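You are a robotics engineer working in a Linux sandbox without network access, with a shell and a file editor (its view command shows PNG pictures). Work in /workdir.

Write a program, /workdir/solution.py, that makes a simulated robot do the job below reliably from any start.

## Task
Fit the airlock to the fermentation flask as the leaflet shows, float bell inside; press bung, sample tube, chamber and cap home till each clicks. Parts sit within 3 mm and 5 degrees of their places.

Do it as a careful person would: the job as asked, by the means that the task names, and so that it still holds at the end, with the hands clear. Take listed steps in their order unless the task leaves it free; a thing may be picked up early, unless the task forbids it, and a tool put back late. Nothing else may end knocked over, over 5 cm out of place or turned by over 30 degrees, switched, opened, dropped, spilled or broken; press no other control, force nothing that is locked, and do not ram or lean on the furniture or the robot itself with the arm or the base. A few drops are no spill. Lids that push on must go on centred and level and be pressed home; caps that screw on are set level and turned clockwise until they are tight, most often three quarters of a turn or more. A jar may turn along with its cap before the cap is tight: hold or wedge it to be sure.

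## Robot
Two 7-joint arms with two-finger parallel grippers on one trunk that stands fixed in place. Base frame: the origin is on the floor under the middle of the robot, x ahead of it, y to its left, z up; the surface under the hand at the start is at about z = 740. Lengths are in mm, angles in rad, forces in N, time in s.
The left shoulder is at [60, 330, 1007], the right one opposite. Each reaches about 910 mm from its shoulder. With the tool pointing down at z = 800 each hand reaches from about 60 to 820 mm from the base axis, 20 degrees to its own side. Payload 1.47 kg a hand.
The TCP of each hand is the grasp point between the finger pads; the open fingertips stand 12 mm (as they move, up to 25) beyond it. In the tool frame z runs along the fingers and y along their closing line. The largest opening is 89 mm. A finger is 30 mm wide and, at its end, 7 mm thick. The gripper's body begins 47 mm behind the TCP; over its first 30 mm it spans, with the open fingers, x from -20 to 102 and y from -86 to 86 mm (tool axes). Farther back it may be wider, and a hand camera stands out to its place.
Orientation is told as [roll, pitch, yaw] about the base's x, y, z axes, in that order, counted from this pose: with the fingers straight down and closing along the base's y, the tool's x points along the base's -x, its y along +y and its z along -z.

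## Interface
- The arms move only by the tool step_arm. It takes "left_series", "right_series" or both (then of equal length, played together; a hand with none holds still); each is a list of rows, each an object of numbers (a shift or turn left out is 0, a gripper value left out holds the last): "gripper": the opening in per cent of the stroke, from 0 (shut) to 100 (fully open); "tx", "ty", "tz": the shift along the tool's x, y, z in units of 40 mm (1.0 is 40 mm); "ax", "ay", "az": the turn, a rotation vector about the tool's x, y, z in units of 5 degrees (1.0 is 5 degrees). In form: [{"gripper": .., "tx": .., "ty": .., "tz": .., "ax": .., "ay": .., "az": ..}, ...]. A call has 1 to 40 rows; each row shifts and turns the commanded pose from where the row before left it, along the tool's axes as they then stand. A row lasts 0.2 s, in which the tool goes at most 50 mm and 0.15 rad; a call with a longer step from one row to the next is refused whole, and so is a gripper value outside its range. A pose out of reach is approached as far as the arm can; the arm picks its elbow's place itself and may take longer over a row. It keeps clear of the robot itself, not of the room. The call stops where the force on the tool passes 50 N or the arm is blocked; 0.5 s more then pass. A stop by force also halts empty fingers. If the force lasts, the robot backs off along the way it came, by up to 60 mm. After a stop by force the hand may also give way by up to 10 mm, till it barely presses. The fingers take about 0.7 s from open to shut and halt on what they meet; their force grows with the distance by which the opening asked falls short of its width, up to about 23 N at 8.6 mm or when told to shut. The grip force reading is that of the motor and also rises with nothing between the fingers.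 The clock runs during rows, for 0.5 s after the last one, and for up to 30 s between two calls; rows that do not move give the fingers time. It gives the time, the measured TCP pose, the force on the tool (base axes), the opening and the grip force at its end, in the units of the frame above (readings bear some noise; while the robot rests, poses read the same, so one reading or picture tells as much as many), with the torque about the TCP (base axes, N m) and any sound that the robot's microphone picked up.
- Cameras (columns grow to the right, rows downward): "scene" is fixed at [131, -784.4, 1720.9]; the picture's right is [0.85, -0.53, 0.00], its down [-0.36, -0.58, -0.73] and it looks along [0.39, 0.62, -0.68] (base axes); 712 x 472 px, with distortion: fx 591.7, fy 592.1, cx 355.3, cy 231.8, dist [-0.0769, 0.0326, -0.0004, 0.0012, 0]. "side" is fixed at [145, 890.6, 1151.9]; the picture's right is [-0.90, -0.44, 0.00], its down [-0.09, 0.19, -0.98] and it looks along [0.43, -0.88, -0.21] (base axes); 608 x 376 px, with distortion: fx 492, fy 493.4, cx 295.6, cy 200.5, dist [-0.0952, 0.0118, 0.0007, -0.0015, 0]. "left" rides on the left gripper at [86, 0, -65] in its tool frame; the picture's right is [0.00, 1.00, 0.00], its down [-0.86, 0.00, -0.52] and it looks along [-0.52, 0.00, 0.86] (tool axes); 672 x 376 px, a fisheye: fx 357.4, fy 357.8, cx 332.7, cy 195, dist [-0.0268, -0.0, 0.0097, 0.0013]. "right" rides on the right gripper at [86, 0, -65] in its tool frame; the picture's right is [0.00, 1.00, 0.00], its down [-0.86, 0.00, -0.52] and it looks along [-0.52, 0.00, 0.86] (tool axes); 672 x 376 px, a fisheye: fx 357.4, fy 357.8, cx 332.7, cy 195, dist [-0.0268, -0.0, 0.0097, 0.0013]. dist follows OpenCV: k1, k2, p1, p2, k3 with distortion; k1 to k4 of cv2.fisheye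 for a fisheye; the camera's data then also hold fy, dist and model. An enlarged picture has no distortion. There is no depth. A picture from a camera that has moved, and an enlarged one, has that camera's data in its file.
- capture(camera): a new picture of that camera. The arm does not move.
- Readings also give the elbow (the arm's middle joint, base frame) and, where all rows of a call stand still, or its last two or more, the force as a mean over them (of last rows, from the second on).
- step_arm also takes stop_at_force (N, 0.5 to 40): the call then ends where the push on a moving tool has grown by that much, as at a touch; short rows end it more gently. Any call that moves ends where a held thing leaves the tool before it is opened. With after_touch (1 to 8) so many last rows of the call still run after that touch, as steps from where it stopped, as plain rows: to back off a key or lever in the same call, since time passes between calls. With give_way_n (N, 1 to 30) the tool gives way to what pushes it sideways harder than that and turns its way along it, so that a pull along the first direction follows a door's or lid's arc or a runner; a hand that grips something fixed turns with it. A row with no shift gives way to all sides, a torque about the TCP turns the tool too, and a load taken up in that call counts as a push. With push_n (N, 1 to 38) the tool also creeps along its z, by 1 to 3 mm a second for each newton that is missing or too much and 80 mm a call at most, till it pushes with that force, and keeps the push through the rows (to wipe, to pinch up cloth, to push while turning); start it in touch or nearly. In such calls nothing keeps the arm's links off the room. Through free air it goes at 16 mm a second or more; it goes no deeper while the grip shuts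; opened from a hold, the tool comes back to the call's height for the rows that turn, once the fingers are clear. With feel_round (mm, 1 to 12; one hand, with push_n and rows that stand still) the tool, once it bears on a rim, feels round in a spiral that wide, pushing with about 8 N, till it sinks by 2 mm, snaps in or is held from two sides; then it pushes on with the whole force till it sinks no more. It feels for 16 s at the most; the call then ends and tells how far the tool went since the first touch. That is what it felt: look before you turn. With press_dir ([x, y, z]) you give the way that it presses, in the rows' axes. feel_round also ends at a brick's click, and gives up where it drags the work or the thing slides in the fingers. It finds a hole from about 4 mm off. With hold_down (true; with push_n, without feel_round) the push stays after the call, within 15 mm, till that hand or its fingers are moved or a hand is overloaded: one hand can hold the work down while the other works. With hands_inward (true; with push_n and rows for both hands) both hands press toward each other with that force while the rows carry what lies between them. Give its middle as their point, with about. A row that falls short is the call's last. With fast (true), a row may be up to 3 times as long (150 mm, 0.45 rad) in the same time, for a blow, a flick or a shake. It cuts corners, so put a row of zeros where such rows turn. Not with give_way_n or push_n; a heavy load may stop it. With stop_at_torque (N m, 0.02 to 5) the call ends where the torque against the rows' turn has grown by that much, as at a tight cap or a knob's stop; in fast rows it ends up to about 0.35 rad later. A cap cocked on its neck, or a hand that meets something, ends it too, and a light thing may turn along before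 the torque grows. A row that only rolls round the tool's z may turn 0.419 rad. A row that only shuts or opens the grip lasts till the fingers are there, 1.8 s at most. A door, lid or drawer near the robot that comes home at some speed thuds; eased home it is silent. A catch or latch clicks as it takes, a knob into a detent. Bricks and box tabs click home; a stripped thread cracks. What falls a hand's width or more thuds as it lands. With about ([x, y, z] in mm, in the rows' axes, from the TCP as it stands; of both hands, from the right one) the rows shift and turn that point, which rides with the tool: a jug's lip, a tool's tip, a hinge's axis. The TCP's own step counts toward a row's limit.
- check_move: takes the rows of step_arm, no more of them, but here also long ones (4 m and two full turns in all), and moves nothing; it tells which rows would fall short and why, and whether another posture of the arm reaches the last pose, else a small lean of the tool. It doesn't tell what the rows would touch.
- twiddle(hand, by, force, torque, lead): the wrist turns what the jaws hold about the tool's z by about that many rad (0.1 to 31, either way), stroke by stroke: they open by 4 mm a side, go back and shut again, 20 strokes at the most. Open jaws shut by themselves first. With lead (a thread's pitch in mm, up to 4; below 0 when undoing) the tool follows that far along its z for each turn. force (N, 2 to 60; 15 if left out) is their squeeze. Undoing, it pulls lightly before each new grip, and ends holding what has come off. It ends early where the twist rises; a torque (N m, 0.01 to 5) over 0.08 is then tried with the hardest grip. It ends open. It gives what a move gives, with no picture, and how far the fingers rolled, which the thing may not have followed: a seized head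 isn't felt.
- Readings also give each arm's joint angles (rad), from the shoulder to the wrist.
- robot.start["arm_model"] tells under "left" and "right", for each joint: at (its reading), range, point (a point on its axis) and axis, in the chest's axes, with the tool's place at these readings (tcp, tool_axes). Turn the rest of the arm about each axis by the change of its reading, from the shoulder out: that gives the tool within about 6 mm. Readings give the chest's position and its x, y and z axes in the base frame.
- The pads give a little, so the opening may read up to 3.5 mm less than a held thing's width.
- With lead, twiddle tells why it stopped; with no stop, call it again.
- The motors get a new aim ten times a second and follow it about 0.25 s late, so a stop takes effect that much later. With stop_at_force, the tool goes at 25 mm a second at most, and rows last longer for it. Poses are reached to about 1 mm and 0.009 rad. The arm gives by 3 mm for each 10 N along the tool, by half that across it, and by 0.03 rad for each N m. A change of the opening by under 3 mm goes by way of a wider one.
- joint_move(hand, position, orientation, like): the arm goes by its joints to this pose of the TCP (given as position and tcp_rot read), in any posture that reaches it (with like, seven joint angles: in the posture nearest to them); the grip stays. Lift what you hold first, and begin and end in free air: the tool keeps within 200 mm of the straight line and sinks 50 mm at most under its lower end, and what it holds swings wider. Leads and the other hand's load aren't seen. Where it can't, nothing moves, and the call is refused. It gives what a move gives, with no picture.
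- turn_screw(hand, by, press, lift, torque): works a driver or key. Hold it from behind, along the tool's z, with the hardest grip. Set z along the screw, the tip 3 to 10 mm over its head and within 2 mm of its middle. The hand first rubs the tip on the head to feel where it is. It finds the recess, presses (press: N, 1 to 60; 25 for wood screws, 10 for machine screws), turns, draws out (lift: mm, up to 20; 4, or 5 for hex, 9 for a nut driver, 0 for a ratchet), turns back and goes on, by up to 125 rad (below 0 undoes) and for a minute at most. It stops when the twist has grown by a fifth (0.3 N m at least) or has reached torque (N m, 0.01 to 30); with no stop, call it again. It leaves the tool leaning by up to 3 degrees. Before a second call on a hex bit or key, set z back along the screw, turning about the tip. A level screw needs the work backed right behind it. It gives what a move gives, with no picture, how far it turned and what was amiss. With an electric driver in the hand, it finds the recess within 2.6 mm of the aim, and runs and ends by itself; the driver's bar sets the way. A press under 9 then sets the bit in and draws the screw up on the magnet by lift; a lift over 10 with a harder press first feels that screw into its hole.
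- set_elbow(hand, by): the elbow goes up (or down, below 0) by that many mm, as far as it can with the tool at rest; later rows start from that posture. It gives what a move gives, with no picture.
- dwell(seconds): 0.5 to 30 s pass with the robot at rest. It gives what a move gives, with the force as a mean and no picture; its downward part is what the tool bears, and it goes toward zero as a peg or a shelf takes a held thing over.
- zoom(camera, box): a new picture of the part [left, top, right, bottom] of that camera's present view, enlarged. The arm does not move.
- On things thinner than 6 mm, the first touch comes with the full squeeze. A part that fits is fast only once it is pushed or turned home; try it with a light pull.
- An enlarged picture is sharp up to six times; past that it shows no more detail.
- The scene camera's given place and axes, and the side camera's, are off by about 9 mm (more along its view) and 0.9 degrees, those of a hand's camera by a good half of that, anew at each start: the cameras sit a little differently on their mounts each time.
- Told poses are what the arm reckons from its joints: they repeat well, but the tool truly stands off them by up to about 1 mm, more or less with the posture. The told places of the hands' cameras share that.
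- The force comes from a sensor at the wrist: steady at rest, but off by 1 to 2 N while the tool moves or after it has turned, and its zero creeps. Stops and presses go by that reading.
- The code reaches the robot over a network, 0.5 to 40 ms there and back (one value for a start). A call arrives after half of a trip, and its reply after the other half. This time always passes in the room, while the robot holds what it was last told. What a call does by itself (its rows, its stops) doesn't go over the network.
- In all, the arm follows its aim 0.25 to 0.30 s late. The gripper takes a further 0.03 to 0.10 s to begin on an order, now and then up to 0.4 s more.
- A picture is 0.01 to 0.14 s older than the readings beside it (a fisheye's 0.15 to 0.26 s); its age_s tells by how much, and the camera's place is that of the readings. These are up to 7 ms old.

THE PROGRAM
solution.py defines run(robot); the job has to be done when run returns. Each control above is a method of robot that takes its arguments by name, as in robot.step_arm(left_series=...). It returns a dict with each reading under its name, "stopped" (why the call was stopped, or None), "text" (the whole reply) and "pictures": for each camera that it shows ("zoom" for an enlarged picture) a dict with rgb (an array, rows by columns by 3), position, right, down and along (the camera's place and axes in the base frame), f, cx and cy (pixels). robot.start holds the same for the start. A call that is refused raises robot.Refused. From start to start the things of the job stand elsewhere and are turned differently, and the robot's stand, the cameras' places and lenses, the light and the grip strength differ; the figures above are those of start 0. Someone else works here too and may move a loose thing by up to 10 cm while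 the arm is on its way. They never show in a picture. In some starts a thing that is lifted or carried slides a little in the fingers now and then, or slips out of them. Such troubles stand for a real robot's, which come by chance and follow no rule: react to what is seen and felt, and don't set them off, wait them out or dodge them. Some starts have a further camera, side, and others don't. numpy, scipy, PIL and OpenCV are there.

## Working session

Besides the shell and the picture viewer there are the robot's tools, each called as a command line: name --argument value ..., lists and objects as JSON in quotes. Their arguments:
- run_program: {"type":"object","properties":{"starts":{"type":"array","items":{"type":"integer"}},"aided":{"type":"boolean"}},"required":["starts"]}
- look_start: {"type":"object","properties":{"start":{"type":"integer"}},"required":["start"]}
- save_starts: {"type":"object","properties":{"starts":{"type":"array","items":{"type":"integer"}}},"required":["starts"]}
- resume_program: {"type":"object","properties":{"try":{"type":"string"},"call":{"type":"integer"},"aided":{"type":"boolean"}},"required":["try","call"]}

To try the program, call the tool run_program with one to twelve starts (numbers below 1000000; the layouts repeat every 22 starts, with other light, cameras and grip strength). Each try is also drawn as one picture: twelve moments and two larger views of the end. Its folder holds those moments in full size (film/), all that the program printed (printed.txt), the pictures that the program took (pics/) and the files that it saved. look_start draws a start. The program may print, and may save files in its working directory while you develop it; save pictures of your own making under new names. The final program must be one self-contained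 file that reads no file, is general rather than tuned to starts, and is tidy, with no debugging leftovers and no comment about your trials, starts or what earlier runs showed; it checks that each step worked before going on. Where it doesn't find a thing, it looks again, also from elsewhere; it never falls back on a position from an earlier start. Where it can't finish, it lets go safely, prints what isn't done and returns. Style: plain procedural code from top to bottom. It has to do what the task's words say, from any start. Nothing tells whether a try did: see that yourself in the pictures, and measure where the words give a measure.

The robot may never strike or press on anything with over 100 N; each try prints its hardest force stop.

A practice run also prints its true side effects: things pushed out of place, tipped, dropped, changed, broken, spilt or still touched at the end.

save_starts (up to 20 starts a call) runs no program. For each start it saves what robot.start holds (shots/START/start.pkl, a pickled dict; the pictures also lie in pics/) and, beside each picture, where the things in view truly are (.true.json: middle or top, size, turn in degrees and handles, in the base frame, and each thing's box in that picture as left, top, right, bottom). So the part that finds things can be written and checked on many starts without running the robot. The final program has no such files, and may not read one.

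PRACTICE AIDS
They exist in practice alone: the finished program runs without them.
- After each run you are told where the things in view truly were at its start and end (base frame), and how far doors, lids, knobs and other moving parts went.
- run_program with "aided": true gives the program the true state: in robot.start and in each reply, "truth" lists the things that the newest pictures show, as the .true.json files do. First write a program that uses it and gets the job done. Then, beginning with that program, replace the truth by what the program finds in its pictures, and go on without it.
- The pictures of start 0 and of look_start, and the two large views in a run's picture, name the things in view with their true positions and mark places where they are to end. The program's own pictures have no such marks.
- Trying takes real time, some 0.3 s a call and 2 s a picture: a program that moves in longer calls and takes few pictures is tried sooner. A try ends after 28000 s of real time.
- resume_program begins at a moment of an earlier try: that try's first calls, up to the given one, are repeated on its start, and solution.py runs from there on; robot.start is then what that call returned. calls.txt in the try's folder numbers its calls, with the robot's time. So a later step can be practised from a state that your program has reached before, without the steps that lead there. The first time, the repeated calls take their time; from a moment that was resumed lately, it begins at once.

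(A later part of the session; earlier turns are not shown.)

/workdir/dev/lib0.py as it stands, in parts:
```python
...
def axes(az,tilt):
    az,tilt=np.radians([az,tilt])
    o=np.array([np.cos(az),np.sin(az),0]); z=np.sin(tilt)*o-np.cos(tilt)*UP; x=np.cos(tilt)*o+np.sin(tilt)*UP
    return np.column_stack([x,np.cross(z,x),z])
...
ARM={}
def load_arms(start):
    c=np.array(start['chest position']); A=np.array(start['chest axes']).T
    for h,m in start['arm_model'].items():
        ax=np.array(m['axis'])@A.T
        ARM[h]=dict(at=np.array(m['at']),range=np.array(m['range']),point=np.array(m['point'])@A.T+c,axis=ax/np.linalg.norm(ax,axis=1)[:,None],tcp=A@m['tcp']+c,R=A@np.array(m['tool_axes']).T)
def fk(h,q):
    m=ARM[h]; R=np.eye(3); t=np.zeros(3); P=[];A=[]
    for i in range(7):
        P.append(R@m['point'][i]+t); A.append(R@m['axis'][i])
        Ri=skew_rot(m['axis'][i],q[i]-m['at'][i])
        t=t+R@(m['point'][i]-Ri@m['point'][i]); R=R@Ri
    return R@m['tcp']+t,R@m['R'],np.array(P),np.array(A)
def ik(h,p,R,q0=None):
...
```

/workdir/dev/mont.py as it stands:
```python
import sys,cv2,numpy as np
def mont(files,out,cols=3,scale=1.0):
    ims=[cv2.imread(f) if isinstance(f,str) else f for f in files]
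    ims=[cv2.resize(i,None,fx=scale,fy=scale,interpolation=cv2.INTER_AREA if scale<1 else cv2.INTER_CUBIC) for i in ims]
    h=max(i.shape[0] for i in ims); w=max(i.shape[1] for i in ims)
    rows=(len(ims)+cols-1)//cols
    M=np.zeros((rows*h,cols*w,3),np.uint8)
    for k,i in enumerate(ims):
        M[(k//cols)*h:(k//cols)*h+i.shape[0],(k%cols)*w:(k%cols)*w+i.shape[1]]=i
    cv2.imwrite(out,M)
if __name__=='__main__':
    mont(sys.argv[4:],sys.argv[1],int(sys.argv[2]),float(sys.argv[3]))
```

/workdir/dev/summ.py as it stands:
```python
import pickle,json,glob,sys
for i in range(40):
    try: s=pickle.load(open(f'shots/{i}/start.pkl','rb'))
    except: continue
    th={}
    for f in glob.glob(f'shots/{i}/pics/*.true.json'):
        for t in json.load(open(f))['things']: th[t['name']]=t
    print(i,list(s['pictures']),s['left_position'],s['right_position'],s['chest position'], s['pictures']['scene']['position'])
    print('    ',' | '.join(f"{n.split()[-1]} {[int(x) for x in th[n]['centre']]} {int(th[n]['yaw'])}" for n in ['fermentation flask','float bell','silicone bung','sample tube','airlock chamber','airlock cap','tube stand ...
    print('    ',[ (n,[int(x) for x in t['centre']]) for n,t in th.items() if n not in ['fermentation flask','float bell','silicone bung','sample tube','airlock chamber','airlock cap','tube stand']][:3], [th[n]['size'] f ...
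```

```bash
cd /workdir && python3 dev/summ.py | head -66 | cut -c1-260; ls runs/008_start14 runs/009_start14 runs/007_start14 runs/010_start0
```

```text
0 ['scene', 'right', 'left', 'side'] [403.9, 535.2, 1083.1] [392.9, -245.1, 1118.0] [-0.1, 0.1, 1007.2] [ 131.  -784.4 1720.9]
     flask [541, -215, 822] 152 | bell [642, 46, 757] 11 | bung [671, 136, 756] 34 | tube [709, -167, 825] -100 | chamber [696, -236, 909] -100 | cap [689, -84, 746] -94 | stand [703, -201, 807] -100
     [('clamp nut', [590, 615, 748]), ('gas sachet', [625, 380, 792]), ('culture dish', [615, 510, 747])] [[129.0, 129.0, 165.0], [52.0, 52.0, 32.0], [12.0, 12.0, 144.0], [35.0, 35.0, 104.0]]
1 ['scene', 'right', 'left', 'side'] [328.8, 211.8, 1126.8] [386.1, -562.3, 1149.2] [-0.1, 0.0, 1007.0] [ 443.3  583.6 1720.2]
     flask [712, 152, 822] 119 | bell [777, 324, 757] 44 | bung [528, 127, 756] 102 | tube [603, -24, 825] -83 | chamber [611, -93, 909] -83 | cap [814, -198, 746] -171
     [] [[129.0, 129.0, 165.0], [52.0, 52.0, 32.0], [12.0, 12.0, 144.0], [35.0, 35.0, 104.0]]
2 ['scene', 'right', 'left', 'side'] [391.3, 14.6, 1132.4] [357.5, -293.6, 1103.6] [-0.2, 0.1, 1006.8] [ 360.3 -742.3 1459.7]
     flask [417, -159, 822] 13 | bell [637, 217, 757] 180 | bung [700, -38, 756] 82 | tube [582, -200, 825] -52 | chamber [625, -255, 909] -52 | cap [730, -128, 746] 139 | stand [603, -227, 807] -52
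     [] [[129.0, 129.0, 165.0], [52.0, 52.0, 32.0], [12.0, 12.0, 144.0], [35.0, 35.0, 104.0]]
3 ['scene', 'right', 'left', 'side'] [471.9, 466.9, 1097.2] [391.8, -12.6, 1145.9] [-0.0, -0.0, 1007.0] [ 369.8 -420.3 1628.5]
     flask [633, 258, 822] -100 | bell [793, 273, 757] 158 | bung [464, 312, 756] 131 | tube [626, -52, 825] -85 | chamber [631, -122, 909] -85 | cap [792, 127, 746] -62 | stand [629, -87, 807] -85
     [('gas sachet', [625, 580, 792]), ('sachet stand', [625, 580, 755]), ('culture dish', [615, 710, 747])] [[129.0, 129.0, 165.0], [52.0, 52.0, 32.0], [12.0, 12.0, 144.0], [35.0, 35.0, 104.0]]
4 ['scene', 'right', 'left', 'side'] [321.8, 223.2, 1177.2] [460.3, -50.6, 1108.6] [0.0, 0.0, 1007.1] [ 169.7  602.7 1516.5]
     flask [674, 365, 822] -115 | bell [476, 219, 757] 88 | bung [623, 145, 756] -155 | tube [619, -48, 825] -84 | chamber [627, -117, 909] -84 | cap [737, -35, 746] 1 | stand [623, -82, 807] -84
     [] [[129.0, 129.0, 165.0], [52.0, 52.0, 32.0], [12.0, 12.0, 144.0], [35.0, 35.0, 104.0]]
5 ['scene', 'right', 'left', 'side'] [356.2, 163.5, 1161.0] [347.9, -608.5, 1118.7] [0.0, -0.1, 1007.1] [ 146.8  723.2 1870.4]
     flask [624, 16, 822] 102 | bell [610, 299, 757] -113 | bung [748, 143, 756] 21 | tube [659, -154, 825] -96 | chamber [652, -224, 909] -96 | cap [570, 219, 746] 144
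     [] [[129.0, 129.0, 165.0], [52.0, 52.0, 32.0], [12.0, 12.0, 144.0], [35.0, 35.0, 104.0]]
6 ['scene', 'right', 'left', 'side'] [411.5, 212.0, 1089.3] [350.8, -174.1, 1117.3] [-0.0, -0.1, 1007.1] [ 345.6  710.7 1454.6]
     flask [701, 40, 822] -63 | bell [533, 25, 757] -91 | bung [416, 216, 756] -133 | tube [632, -211, 825] -110 | chamber [608, -277, 909] -110 | cap [464, -105, 746] -164 | stand [620, -244, 807] -110
     [('gas sachet', [525, 430, 792]), ('sachet stand', [525, 430, 755])] [[129.0, 129.0, 165.0], [52.0, 52.0, 32.0], [12.0, 12.0, 144.0], [35.0, 35.0, 104.0]]
7 ['scene', 'right', 'left', 'side'] [370.0, 126.9, 1086.2] [344.2, -186.5, 1177.4] [-0.0, -0.2, 1006.8] [ 369.   564.7 1495.4]
     flask [722, -76, 822] 93 | bell [696, 33, 757] -133 | bung [722, 220, 756] -171 | tube [666, -187, 825] -86 | chamber [671, -257, 909] -86 | cap [480, 46, 746] 179
     [('gas sachet', [575, 380, 792])] [[129.0, 129.0, 165.0], [52.0, 52.0, 32.0], [12.0, 12.0, 144.0], [35.0, 35.0, 104.0]]
8 ['scene', 'right', 'left', 'side'] [367.8, 281.2, 1115.1] [380.8, -90.6, 1156.9] [-0.1, 0.0, 1006.9] [ 321.8  486.8 1684.4]
     flask [595, 117, 822] -86 | bell [554, 249, 757] -165 | bung [670, 340, 756] 114 | tube [626, -125, 825] -106 | chamber [606, -192, 909] -106 | cap [683, -23, 746] -96 | stand [616, -158, 807] -106
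     [] [[129.0, 129.0, 165.0], [52.0, 52.0, 32.0], [12.0, 12.0, 144.0], [35.0, 35.0, 104.0]]
9 ['scene', 'right', 'left', 'side'] [376.0, 108.9, 1181.1] [330.3, -210.6, 1128.6] [-0.0, -0.0, 1007.0] [ 294.1  618.  1459.6]
     flask [705, -40, 822] 64 | bell [565, 257, 757] -127 | bung [510, -7, 756] -142 | tube [683, -214, 825] -63 | chamber [715, -276, 909] -63 | cap [716, 115, 746] 13
     [] [[129.0, 129.0, 165.0], [52.0, 52.0, 32.0], [12.0, 12.0, 144.0], [35.0, 35.0, 104.0]]
10 ['scene', 'right', 'left', 'side'] [372.2, 121.3, 1121.4] [335.9, -201.4, 1142.8] [0.0, -0.1, 1007.0] [ 393.1  640.3 1955.9]
     flask [523, -135, 822] -178 | bell [784, 12, 757] -154 | bung [584, 54, 756] -40 | tube [657, -66, 825] -83 | chamber [665, -135, 909] -83 | cap [740, -255, 746] -100
     [] [[129.0, 129.0, 165.0], [52.0, 52.0, 32.0], [12.0, 12.0, 144.0], [35.0, 35.0, 104.0]]
11 ['scene', 'right', 'left', 'side'] [376.7, 108.1, 1112.5] [410.7, -213.1, 1095.9] [0.1, -0.0, 1007.2] [ 652.1  631.9 1489.6]
     flask [468, 97, 822] -133 | bell [590, -29, 757] -98 | bung [437, -111, 756] 54 | tube [596, -147, 825] -103 | chamber [581, -215, 909] -103 | cap [632, 30, 746] -106 | stand [589, -181, 807] -103
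     [] [[129.0, 129.0, 165.0], [52.0, 52.0, 32.0], [12.0, 12.0, 144.0], [35.0, 35.0, 104.0]]
12 ['scene', 'right', 'left', 'side'] [322.3, 632.7, 1120.0] [376.9, -105.0, 1169.4] [0.0, 0.1, 1007.1] [ 425.9  809.7 1714.1]
     flask [612, 85, 822] -60 | bell [679, 259, 757] -46 | bung [758, 269, 756] 73 | tube [603, -94, 825] -67 | chamber [631, -158, 909] -67 | cap [775, 46, 746] -124 | stand [617, -126, 807] -67
     [] [[129.0, 129.0, 165.0], [52.0, 52.0, 32.0], [12.0, 12.0, 144.0], [35.0, 35.0, 104.0]]
13 ['scene', 'right', 'left', 'side'] [404.8, 224.6, 1181.3] [464.1, -651.8, 1105.4] [0.2, -0.1, 1007.0] [ 328.9  702.  1449.9]
     flask [642, 86, 822] -117 | bell [679, 236, 757] -173 | bung [693, 319, 756] -113 | tube [679, -219, 825] -77 | chamber [695, -287, 909] -77 | cap [504, 61, 746] 12
     [] [[129.0, 129.0, 165.0], [52.0, 52.0, 32.0], [12.0, 12.0, 144.0], [35.0, 35.0, 104.0]]
14 ['scene', 'right', 'left', 'side'] [423.5, 401.0, 1150.8] [390.6, -25.2, 1096.9] [-0.2, 0.2, 1006.9] [ 354.1 -438.9 1397.2]
     flask [537, 370, 822] 75 | bell [653, 281, 757] 62 | bung [521, 228, 756] -109 | tube [636, 111, 825] -83 | chamber [644, 42, 909] -83 | cap [623, 210, 746] 34 | stand [640, 76, 807] -83
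     [('gas sachet', [575, 580, 792])] [[129.0, 129.0, 165.0], [52.0, 52.0, 32.0], [12.0, 12.0, 144.0], [35.0, 35.0, 104.0]]
15 ['scene', 'right', 'left', 'side'] [344.1, 186.3, 1112.1] [383.2, -566.8, 1150.6] [-0.2, -0.1, 1006.9] [ 255.9 -631.3 1710.5]
     flask [591, 117, 822] 150 | bell [666, -52, 757] 108 | bung [621, 279, 756] -100 | tube [734, -144, 825] -95 | chamber [727, -214, 909] -95 | cap [635, -185, 746] 156
     [] [[129.0, 129.0, 165.0], [52.0, 52.0, 32.0], [12.0, 12.0, 144.0], [35.0, 35.0, 104.0]]
16 ['scene', 'right', 'left', 'side'] [384.0, 77.1, 1145.7] [381.4, -260.8, 1113.5] [-0.0, -0.1, 1007.0] [ 347.4  658.5 1440.5]
     flask [649, -105, 822] 7 | bell [538, 87, 757] 158 | bung [448, 169, 756] 69 | tube [581, -244, 825] -103 | chamber [565, -312, 909] -103 | cap [529, -1, 746] -136 | stand [573, -278, 807] -103
     [] [[129.0, 129.0, 165.0], [52.0, 52.0, 32.0], [12.0, 12.0, 144.0], [35.0, 35.0, 104.0]]
17 ['scene', 'right', 'left', 'side'] [349.0, 178.4, 1158.9] [376.9, -106.3, 1153.8] [0.0, -0.3, 1007.0] [ 178.9 -560.7 1535.8]
     flask [718, 212, 822] 176 | bell [574, 5, 757] 97 | bung [478, 88, 756] 81 | tube [601, -156, 825] -75 | chamber [620, -223, 909] -75 | cap [404, 38, 746] -163 | stand [611, -190, 807] -75
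     [] [[129.0, 129.0, 165.0], [52.0, 52.0, 32.0], [12.0, 12.0, 144.0], [35.0, 35.0, 104.0]]
18 ['scene', 'right', 'left', 'side'] [375.9, 107.8, 1149.1] [362.3, -148.5, 1159.6] [-0.0, 0.1, 1007.0] [ 324.7  467.1 1611. ]
     flask [595, -6, 822] 82 | bell [658, 185, 757] -1 | bung [552, 186, 756] 79 | tube [570, -276, 825] -97 | chamber [562, -345, 909] -97 | cap [381, -127, 746] -178 | stand [566, -311, 807] -97
     [] [[129.0, 129.0, 165.0], [52.0, 52.0, 32.0], [12.0, 12.0, 144.0], [35.0, 35.0, 104.0]]
19 ['scene', 'right', 'left', 'side'] [374.4, 113.9, 1160.1] [346.9, -182.0, 1136.7] [0.1, 0.1, 1006.9] [ 291.4  638.5 1428.9]
     flask [566, -95, 822] 160 | bell [432, -114, 757] -89 | bung [749, 134, 756] -49 | tube [719, -201, 825] -101 | chamber [706, -270, 909] -101 | cap [432, -236, 746] -76
     [] [[129.0, 129.0, 165.0], [52.0, 52.0, 32.0], [12.0, 12.0, 144.0], [35.0, 35.0, 104.0]]
20 ['scene', 'right', 'left', 'side'] [369.3, 132.1, 1091.8] [357.4, -598.3, 1164.2] [-0.0, 0.0, 1007.1] [ 338.7  524.7 1636.1]
     flask [653, 1, 822] -130 | bell [521, -25, 757] -164 | bung [706, 258, 756] 143 | tube [717, -155, 825] -115 | chamber [687, -218, 909] -115 | cap [356, 34, 746] 121
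     [] [[129.0, 129.0, 165.0], [52.0, 52.0, 32.0], [12.0, 12.0, 144.0], [35.0, 35.0, 104.0]]
21 ['scene', 'right', 'left', 'side'] [410.4, 215.7, 1129.8] [351.6, -604.3, 1166.8] [0.1, -0.0, 1006.9] [ 322.4 -711.1 1724.4]
     flask [698, 54, 822] -91 | bell [593, -65, 757] 179 | bung [616, 166, 756] 170 | tube [584, -216, 825] -89 | chamber [585, -286, 909] -89 | cap [465, -54, 746] -52
     [('gas sachet', [625, 380, 792])] [[129.0, 129.0, 165.0], [52.0, 52.0, 32.0], [12.0, 12.0, 144.0], [35.0, 35.0, 104.0]]
runs/007_start14:
bell_held.png
bell_held2.png
bell_side.png
bung_held.png
bung_held2.png
bung_side.png
calls.txt
cap_held.png
cap_held2.png
cap_side.png
chamber_held.png
chamber_held2.png
chamber_side.png
film
film.png
gz180_0.png
gz180_100.png
gz180_25.png
gz180_60.png
gz180_all.png
gz90_0.png
gz90_100.png
gz90_25.png
gz90_60.png
gz90_all.png
log.pkl
pics
printed.txt
solution.py
tube_held.png
tube_held2.png
tube_side.png

runs/008_start14:
bung_in.png
bung_look.png
calls.txt
film
film.png
held.png
log.pkl
neck.png
over.png
pics
printed.txt
solution.py

runs/009_start14:
bell_in.png
bell_look.png
bell_z.png
calls.txt
cap_look.png
cap_z.png
ch_in.png
ch_look.png
ch_over.png
ch_z.png
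done.png
film
film.png
log.pkl
pics
printed.txt
solution.py
tube_look.png
tube_over.png
tube_z.png
tube_z2.png

runs/010_start0:
calls.txt
film
film.png
left_f0.png
left_f1.png
left_s0.png
left_s1.png
left_x0.png
left_x1.png
left_x2.png
left_x3.png
log.pkl
pics
printed.txt
right_f0.png
right_f1.png
right_s0.png
right_s1.png
right_x0.png
right_x1.png
right_x2.png
right_x3.png
solution.py
```

View /workdir/start0/pics/000_scene.png

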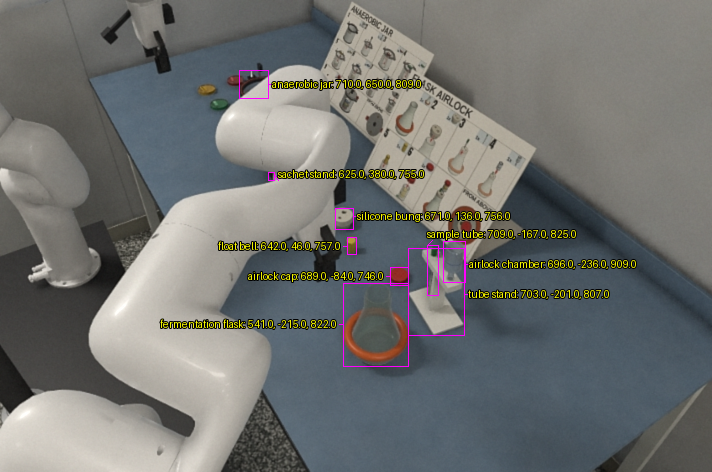

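```bash
cd /workdir && python3 dev/mont.py dev/m.png 3 0.8 runs/008_start14/{bung_look,held,neck,over,bung_in}.png runs/009_start14/ch_over.png && python3 dev/mont.py dev/m2.png 4 0.65 runs/009_start14/{tube_look,tube_z,tube_z2,tube_over,ch_look,ch_z,ch_in,bell_z,bell_in,cap_z,done,cap_look}.png
```

```text
(no output)
```

View /workdir/dev/m.png

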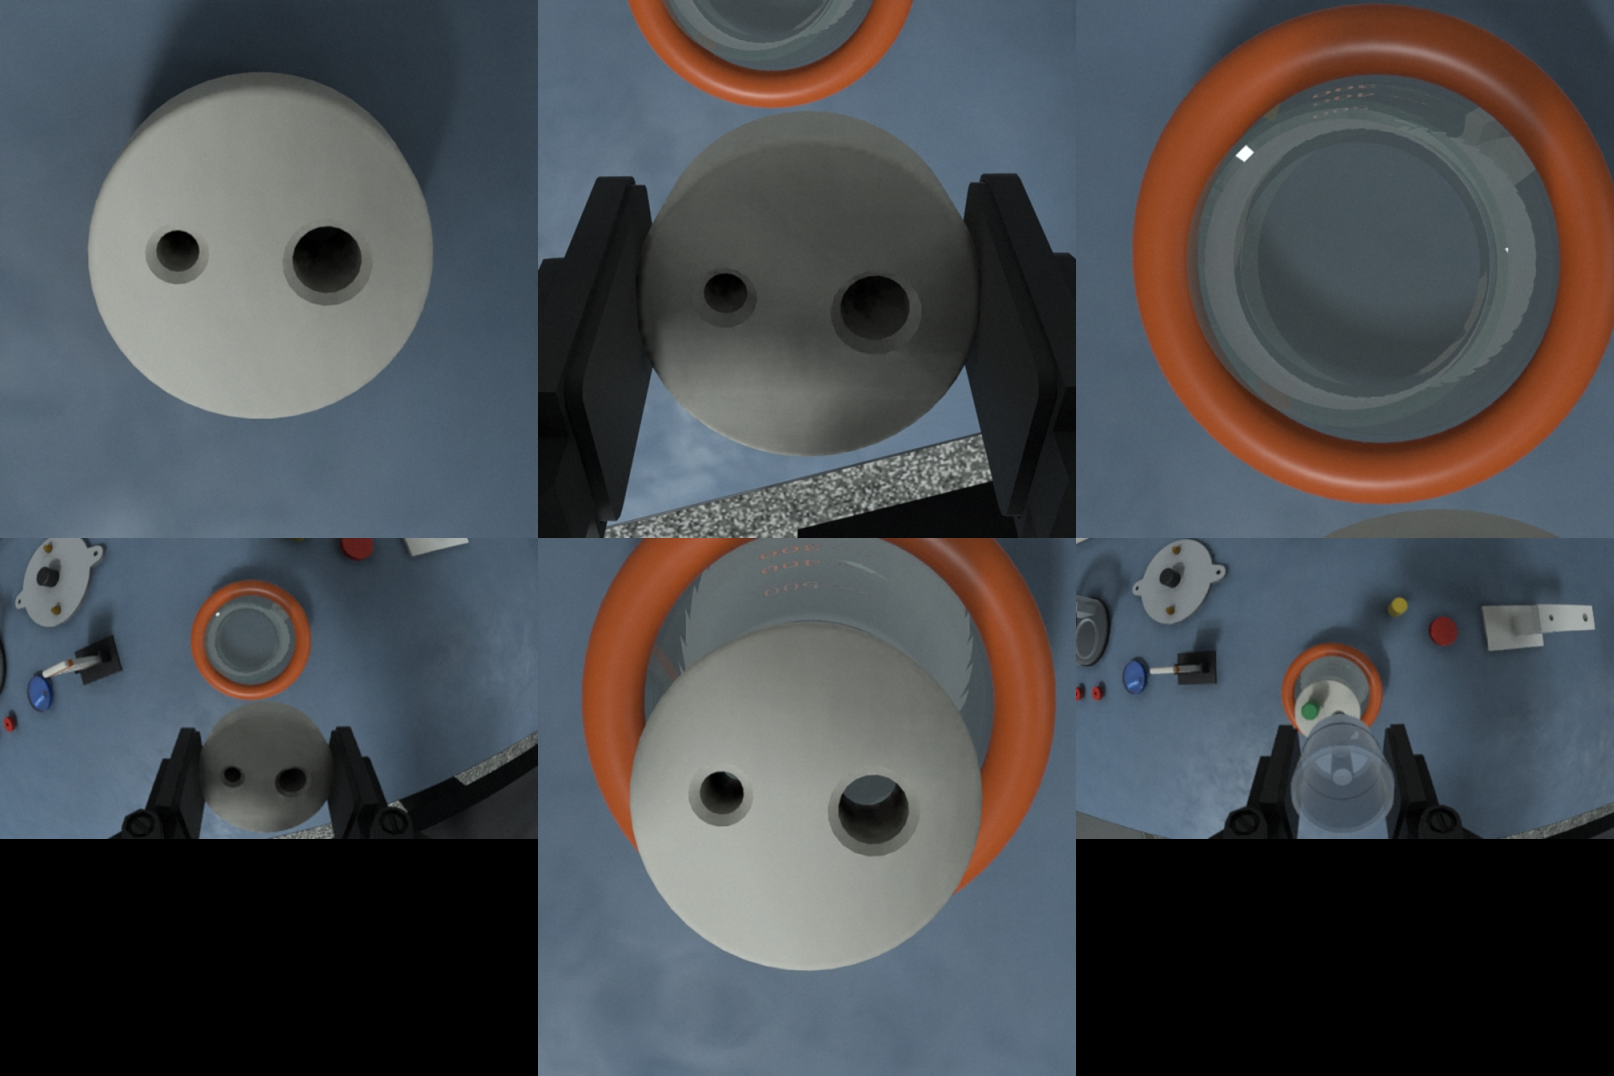

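View /workdir/dev/m2.png

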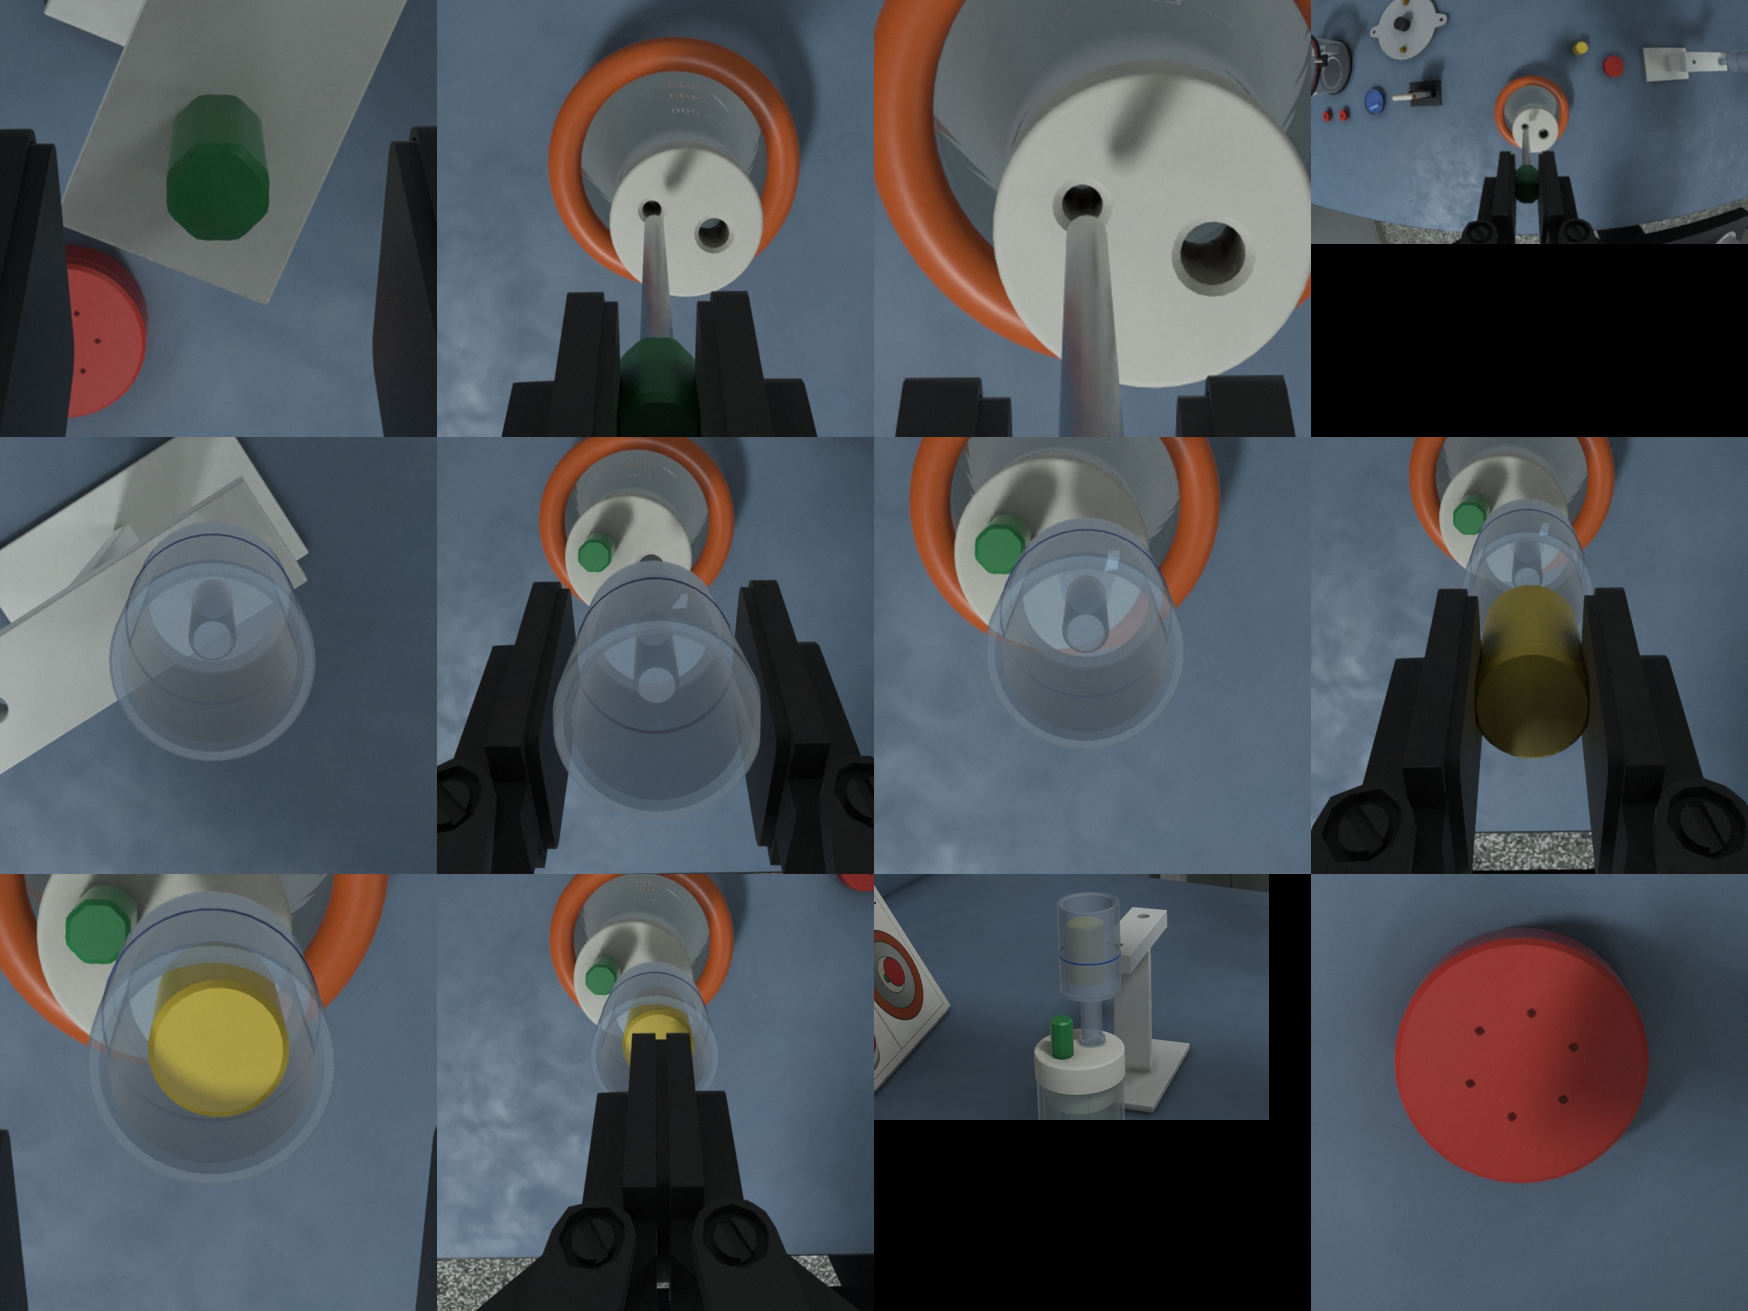

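```bash
cd /workdir && python3 dev/mont.py dev/m.png 2 1.2 runs/010_start0/{left_s0,right_s0,left_s1,right_s1,left_x1,right_x1}.png; cat runs/009_start14/solution.py | sed -n '/^def run/,$p'; grep -v '^  *settled' runs/009_start14/printed.txt | cut -c1-200 | tail -70
```

```text
def run(robot):
    note(robot.start); s0=pickle.load(open('/workdir/shots/14/start.pkl','rb')); load_arms(s0); robot.start=s0
    note(robot.dwell(seconds=.5))
    h='left'
    jgo(robot,h,[500,250,1080],axes(0,20))
    T=truth(robot)
    f=np.array([537,370,921.]); u=np.array([np.cos(np.radians(-112)),np.sin(np.radians(-112)),0])
    # tube
    R=axes(60,20); R2=axes(0,20); top=np.array([636,111,897.])
    def G(R,P,d): return P-d*R[:,2]
    R=axes(-60,20)
    P=G(R,top-[0,0,12],17)
    go(robot,h,P+[0,0,150],R,grip=35); go(robot,h,P+[0,0,40],R)
    zoom_at(robot,h,top,25,'tube_look')
    fine(robot,h,np.zeros(3),P,R); grip(robot,h,0)
    p,RR=pose(h); pt=RR.T@(top-[0,0,144]-p)
    go(robot,h,P+[0,0,190],step=15)
    hole=f-12.5*u
    fine(robot,h,pt,hole+[0,0,15],R2)
    cap(robot,h,'tube_over'); zoom_at(robot,h,hole,70,'tube_z'); zoom_at(robot,h,hole,25,'tube_z2')
    truth(robot,'tube')
    press(robot,h,pt,140)
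    truth(robot,'tube')
    grip(robot,h,35); go(robot,h,AIM[h][0]+[0,0,120])
    truth(robot,'tube')
    # chamber
    R=axes(-25,25); R2=axes(0,25); top=np.array([644,42,961.])
    P=G(R,top-[0,0,18],12)
    go(robot,h,P+[0,0,120],R,grip=70); go(robot,h,P+[0,0,60],R)
    zoom_at(robot,h,top-[0,0,20],40,'ch_look')
    fine(robot,h,np.zeros(3),P,R); grip(robot,h,0)
    p,RR=pose(h); pt=RR.T@(top-[0,0,104]-p)
    go(robot,h,P+[0,0,120],step=15)
    hole=f+10*u
    fine(robot,h,pt,hole+[0,0,30],R2)
    cap(robot,h,'ch_over'); zoom_at(robot,h,hole+[0,0,100],45,'ch_z')
    truth(robot,'chamber')
    press(robot,h,pt,55)
    truth(robot,'chamber')
    grip(robot,h,70); go(robot,h,AIM[h][0]+[0,0,70])
    zoom_at(robot,h,hole+[0,0,70],40,'ch_in')
    truth(robot,'chamber')
    # bell
    R=axes(-10,20); R2=axes(0,20); top=np.array([653,281,775.])
    P=G(R,top-[0,0,9],17)
    go(robot,h,P+[0,0,300],R,grip=50); go(robot,h,P+[0,0,60],R)
    zoom_at(robot,h,top-[0,0,20],30,'bell_look')
    fine(robot,h,np.zeros(3),P,R); grip(robot,h,0)
    p,RR=pose(h); pt=RR.T@(top-[0,0,35]-p)
    go(robot,h,P+[0,0,300],step=25)
    rim=hole+[0,0,86]
    fine(robot,h,pt,rim+[0,0,20],R2)
    zoom_at(robot,h,rim+[0,0,20],45,'bell_z')
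    go(robot,h,AIM[h][0]-[0,0,45],stop_at_force=2,still=0,quiet=False)
    truth(robot,'bell')
    r=grip(robot,h,40); print(r.get('heard')); go(robot,h,AIM[h][0]+[0,0,60])
    zoom_at(robot,h,rim,30,'bell_in')
    truth(robot,'bell')
    # cap
    R=axes(-70,20); R2=axes(0,20); top=np.array([623,210,753.])
    R=axes(45,20)
    P=np.array([623,210,740+3+15*np.sin(.35)])-22*R[:,2]
    go(robot,h,P+[0,0,300],R,grip=65); go(robot,h,P+[0,0,60],R)
    zoom_at(robot,h,top,35,'cap_look')
    fine(robot,h,np.zeros(3),P,R); grip(robot,h,0)
    p,RR=pose(h); pt=RR.T@(top-[0,0,13]-p)
    go(robot,h,P+[0,0,300],step=25)
    fine(robot,h,pt,rim+[0,0,10],R2)
    zoom_at(robot,h,rim+[0,0,20],45,'cap_z')
    truth(robot,'cap')
    press(robot,h,pt,25)
    truth(robot,'cap')
    grip(robot,h,70); go(robot,h,AIM[h][0]+[0,0,70])
    truth(robot,'cap','bell','chamber','tube','bung')
    zoom_at(robot,'side',f+[0,0,30],70,'done')
   press [542.154 381.079 818.67 ] [-1.1 -2.   3.6] None 12.5
   press [541.654 381.179 817.97 ] [-1.1 -1.9  3.4] None 12.5
   press [541.554 381.079 815.87 ] [-0.5 -2.   2.8] None 12.5
   press [541.754 381.279 814.37 ] [-1.2 -2.   3.6] None 12.5
   press [541.854 381.079 813.27 ] [-1.1 -2.1  3.3] None 12.5
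   press [542.054 381.179 811.37 ] [-1.  -1.9  3.1] None 12.5
   press [541.854 381.179 809.87 ] [-1.4 -2.   4. ] None 12.5
   press [542.254 380.979 808.67 ] [-1.  -2.   3.4] None 12.5
   press [541.854 380.979 807.17 ] [-1.1 -1.9  3.8] None 12.5
   press [541.854 380.979 805.17 ] [-0.9 -1.9  3.2] None 12.5
   press [541.654 381.279 804.37 ] [-1.2 -1.6  3.1] None 12.5
   press [542.154 381.079 802.27 ] [-0.9 -1.9  3.6] None 12.5
   press [541.754 381.279 801.47 ] [-0.8 -1.7  3.3] None 12.5
   press [542.756 381.222 800.178] [-1.5 -1.9  5.2] None 12.5
  go [538.181 382.208 948.2  ] at [537.9 382.  950.3] F [-1.6, 0.3, 2.7] snap 12.5
   press [542.558 381.607 799.686] [-1.3 -2.1  5.3] snap 12.5
   TRUE sample tube [543.0, 382.0, 871.0] -25.0 0 [799.0, 944.0]
grip 35 31.2 0.1 108.5
   TRUE sample tube [542.0, 382.0, 871.0] -25.0 0 [799.0, 943.0]
  fine 4 [ 0.604 -0.057 -0.624]
grip 0 34.8 22.0 120.8
  fine 0 [-0.02  -0.289  0.209]
   TRUE airlock chamber [534.0, 361.0, 1003.0] -58.0 1 [951.0, 1055.0]
  STOP stopped in row 6 (left hand): the force on the tool changed by as much as was asked; the commanded pose now lies on the row's line, as far along as the tool got
  go [528.848 360.404 992.707] at [ 529.4  360.3 1000. ] F [0.4, 0.8, -0.8] snap 34.8
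   press [533.967 360.617 903.3  ] [ 0.5  0.8 -0.5] snap 34.8
   TRUE airlock chamber [534.0, 360.0, 955.0] -58.0 0 [903.0, 1008.0]
grip 70 62.0 0.0 130.8
   TRUE airlock chamber [534.0, 361.0, 955.0] -57.0 0 [903.0, 1007.0]
  fine 2 [-0.226  0.01   0.275]
grip 0 20.5 21.9 140.0
  fine 1 [0.09  0.173 0.228]
  STOP stopped in row 2 (left hand): the force on the tool changed by as much as was asked; the commanded pose now lies on the row's line, as far along as the tool got
  go [ 527.853  360.502 1023.759] at [ 528.1  360.4 1035.8] F [-0.5, -0.2, 0.7] None 20.5
   TRUE float bell [533.0, 360.0, 1013.0] 70.0 1 [995.0, 1031.0]
grip 40 35.5 0.0 149.5
None
   TRUE float bell [533.0, 360.0, 978.0] 73.0 0 [960.0, 995.0]
  STOP stopped in row 1 (left hand): the force on the tool passed its limit at 50 N (the readings are from after the stop); the commanded pose is now the measured one
  fine 4 [-1.421 -1.421 -4.083]
grip 0 21.5 16.6 166.7
  fine 2 [-0.146  0.054 -0.386]
   TRUE airlock cap [593.0, 202.0, 746.0] 13.0 0 [740.0, 753.0]
  STOP stopped in row 3 (left hand): the force on the tool changed by as much as was asked; the commanded pose now lies on the row's line, as far along as the tool got
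   press [533.66  360.875 995.501] [1.3 0.  1.5] None 0.0
   press [533.86  360.975 995.401] [ 1.3 -0.3  2.6] None 0.0
   press [534.55  360.975 995.023] [1.7 0.1 4.3] None 0.0
   press [534.44  360.675 994.946] [1.6 0.3 5.8] None 0.0
   press [534.801 361.075 994.861] [ 1.7 -0.1  6.8] None 0.0
   press [535.389 361.091 994.584] [2.  0.6 8.9] None 0.0
   press [535.349 361.092 994.5  ] [2.3 0.3 9.9] None 0.0
   press [536.109 361.392 994.316] [ 1.6  0.3 11. ] None 0.0
   press [536.329 361.293 994.248] [ 0.5  0.1 13.6] None 0.0
   press [536.458 361.293 994.156] [-0.2  0.2 15. ] None 0.0
   press [536.618 361.324 994.073] [-1.2  0.5 16.2] None 0.0
   press [536.838 361.294 994.005] [-2.4 -0.3 18.7] None 0.0
   press [536.53  361.178 993.93 ] [-1.  -0.3 19.8] None 0.0
   press [536.659 361.078 993.838] [-2.2 -0.5 22.4] None 0.0
   press [537.288 361.217 993.847] [-3.7  0.1 24.1] None 0.0
   press [537.337 361.087 993.789] [-3.8 -0.4 26.3] None 0.0
   press [537.598 361.179 993.806] [-4.1 -0.4 27.5] None 0.0
   press [537.826 360.896 993.714] [-4.   0.6 28.5] None 0.0
   press [538.545 361.097 993.749] [-4.4  0.4 30.7] None 0.0
   TRUE airlock cap [593.0, 202.0, 746.0] 13.0 0 [740.0, 753.0]
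grip 70 70.5 1.9 198.8
   TRUE float bell [536.0, 362.0, 978.0] 115.0 0 [960.0, 995.0]
   TRUE silicone bung [538.0, 370.0, 905.0] -112.0 0 [889.0, 921.0]
   TRUE sample tube [542.0, 382.0, 871.0] -25.0 0 [799.0, 943.0]
   TRUE airlock chamber [534.0, 361.0, 955.0] -57.0 0 [903.0, 1007.0]
   TRUE airlock cap [593.0, 202.0, 746.0] 13.0 0 [740.0, 753.0]
```

View /workdir/dev/m.png

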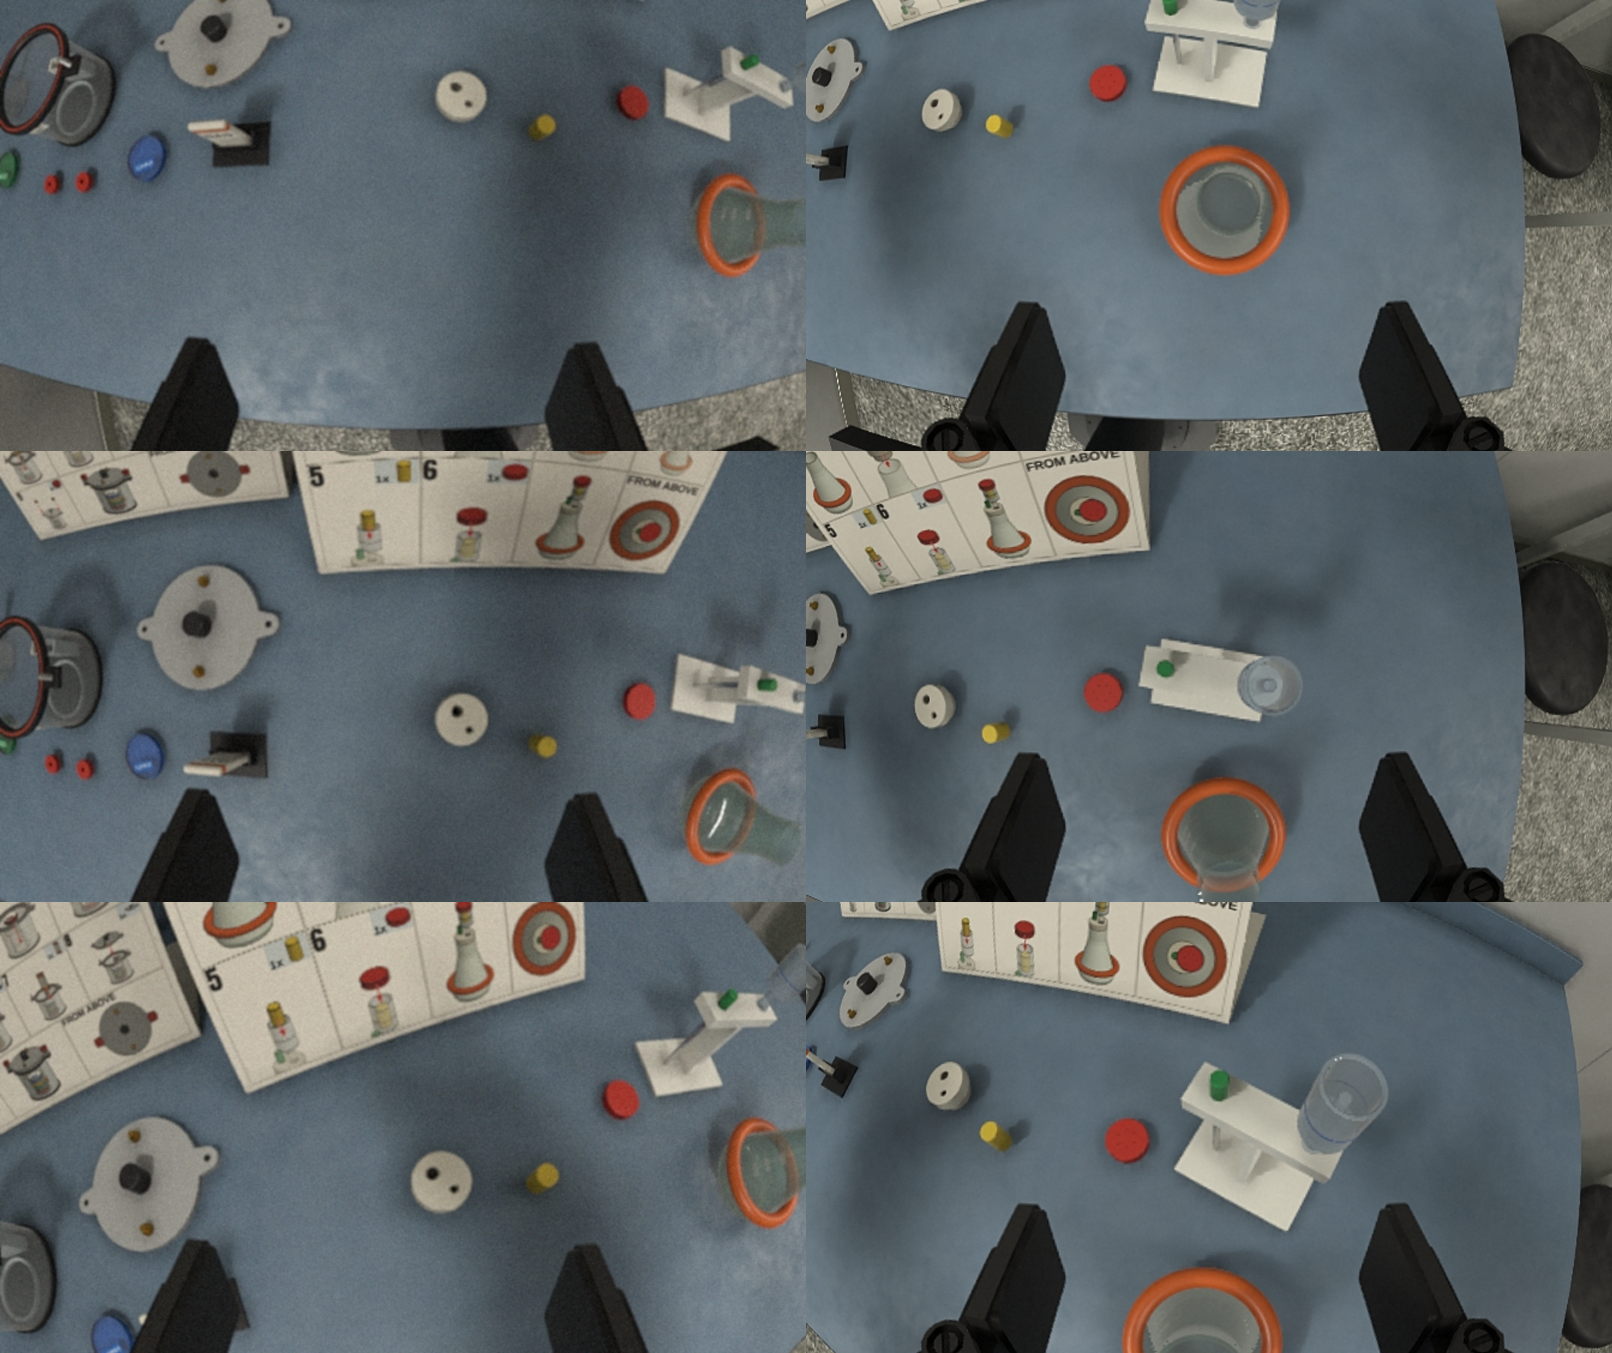

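```bash
cd /workdir && python3 -c "
import pickle,numpy as np
np.set_printoptions(precision=2,suppress=True,linewidth=160)
exec(open('dev/lib0.py').read())
s=pickle.load(open('shots/0/start.pkl','rb')); load_arms(s)
print(list(s)); print({k:(v if k!='rgb' else 0) for k,v in s['pictures']['left'].items()})
for h in ('left','right'):
    print(ARM[h]['range'].T)
    p,R,P,A=fk(h,np.zeros(7)); print(p,R.T.ravel()); print(P.T); print(A.T)
R=axes(0,20); q=ik('right',np.array([600,-330,760.]),R); p,R,P,A=fk('right',q); print(q); print(P.T); print(((P-p)@R).T)
"; grep -rh -i 'check_move' runs/*/calls.txt | head -3; grep -rh -i 'held thing\|out of reach' runs/*/printed.txt | cut -c1-300 | head
```

```text
['stopped', 'text', 'time_s', 'left_position', 'left_tcp_rot', 'left_wrist_force', 'left_torque', 'left_opening', 'left_gripper_force', 'left_joint angles', 'left_elbow', 'right_position', 'right_tcp_rot', 'right_wrist_force', 'right_torque', 'right_opening', 'right_gripper_force', 'right_joint angles', 'right_elbow', 'chest position', 'chest axes', 'pictures', 'arm_model']
{'position': array([ 317.8,  535. , 1147.4]), 'right': array([0.001, 1.   , 0.002]), 'down': array([ 0.856, -0.002,  0.518]), 'along': array([ 0.518,  0.001, -0.856]), 'f': 357.4, 'cx': 332.7, 'cy': 195.0, 'fy': 357.8, 'dist': array([-0.027, -0.   ,  0.01 ,  0.001]), 'model': 'fisheye', 'age_s': 0.207, 'rgb': 0}
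[[-3.054 -2.025 -3.054 -0.052 -3.054 -1.658 -3.054]
 [ 3.054  2.059  3.054  3.159  3.054  3.107  3.054]]
[ -41.049  329.925 1889.393] [-1.  0.  0. -0. -1. -0.  0. -0.  1.]
[[  59.9     59.9     59.972  112.429   34.976   34.976  -40.989]
 [ 330.1    330.1    330.103  330.103  330.038  330.038  330.02 ]
 [1007.2   1007.2   1300.145 1300.148 1642.667 1642.667 1739.593]]
[[ 0.  0. -0.  0. -0.  0. -0.]
 [ 0.  1. -0.  1. -0.  1.  0.]
 [-1.  0. -1.  0. -1.  0. -1.]]
[[-3.054 -2.025 -3.054 -0.052 -3.054 -1.658 -3.054]
 [ 3.054  2.059  3.054  3.159  3.054  3.107  3.054]]
[ -41.286 -329.743 1889.56 ] [-1. -0. -0.  0. -1.  0. -0.  0.  1.]
[[  59.9     59.9     59.876  112.35    34.805   34.805  -41.249]
 [-329.9   -329.9   -329.947 -329.847 -329.884 -329.884 -329.849]
 [1007.2   1007.2   1300.186 1300.224 1642.757 1642.757 1739.76 ]]
[[ 0. -0.  0. -0. -0. -0. -0.]
 [ 0.  1.  0.  1.  0.  1.  0.]
 [ 1.  0.  1. -0.  1. -0.  1.]]
[-0.001  0.451  0.     2.275  0.001  0.067 -0.001]
[[  59.9     59.9    187.67   234.906  444.111  444.111  548.746]
 [-329.9   -329.9   -330.016 -329.936 -330.044 -330.044 -330.095]
 [1007.2   1007.2   1270.858 1248.005  965.913  965.913  900.759]]
[[-422.98  -422.98  -212.739 -176.168  -76.061  -76.061   -0.02 ]
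 [  -0.1     -0.1      0.016   -0.064    0.044    0.044    0.095]
 [-417.018 -417.018 -621.075 -583.444 -246.812 -246.812 -149.8  ]]
left hand out of reach, approached as far as the arm can: row 11 (row 11: the arm would meet the robot's body; short by 7.0 mm and 0.052 rad)
move left [ 644.   42. 1080.] err [-177.7  377.4   44. ] [ 0.297  0.036 32.973] stopped in row 8 (left hand): the held thing left the tool; the commanded pose is now the measured one q [-0.293, -0.41, 0.038, 2.072, 0.068, 1.225, -0.216] F [0.8, -2.7, -0.5] t 144.8 []
```

```bash
cd /workdir && python3 dev/mont.py dev/m.png 3 0.85 runs/007_start14/{gz90_all,gz180_all,gz90_25,chamber_side,tube_side,bung_side}.png
```

```text
(no output)
```

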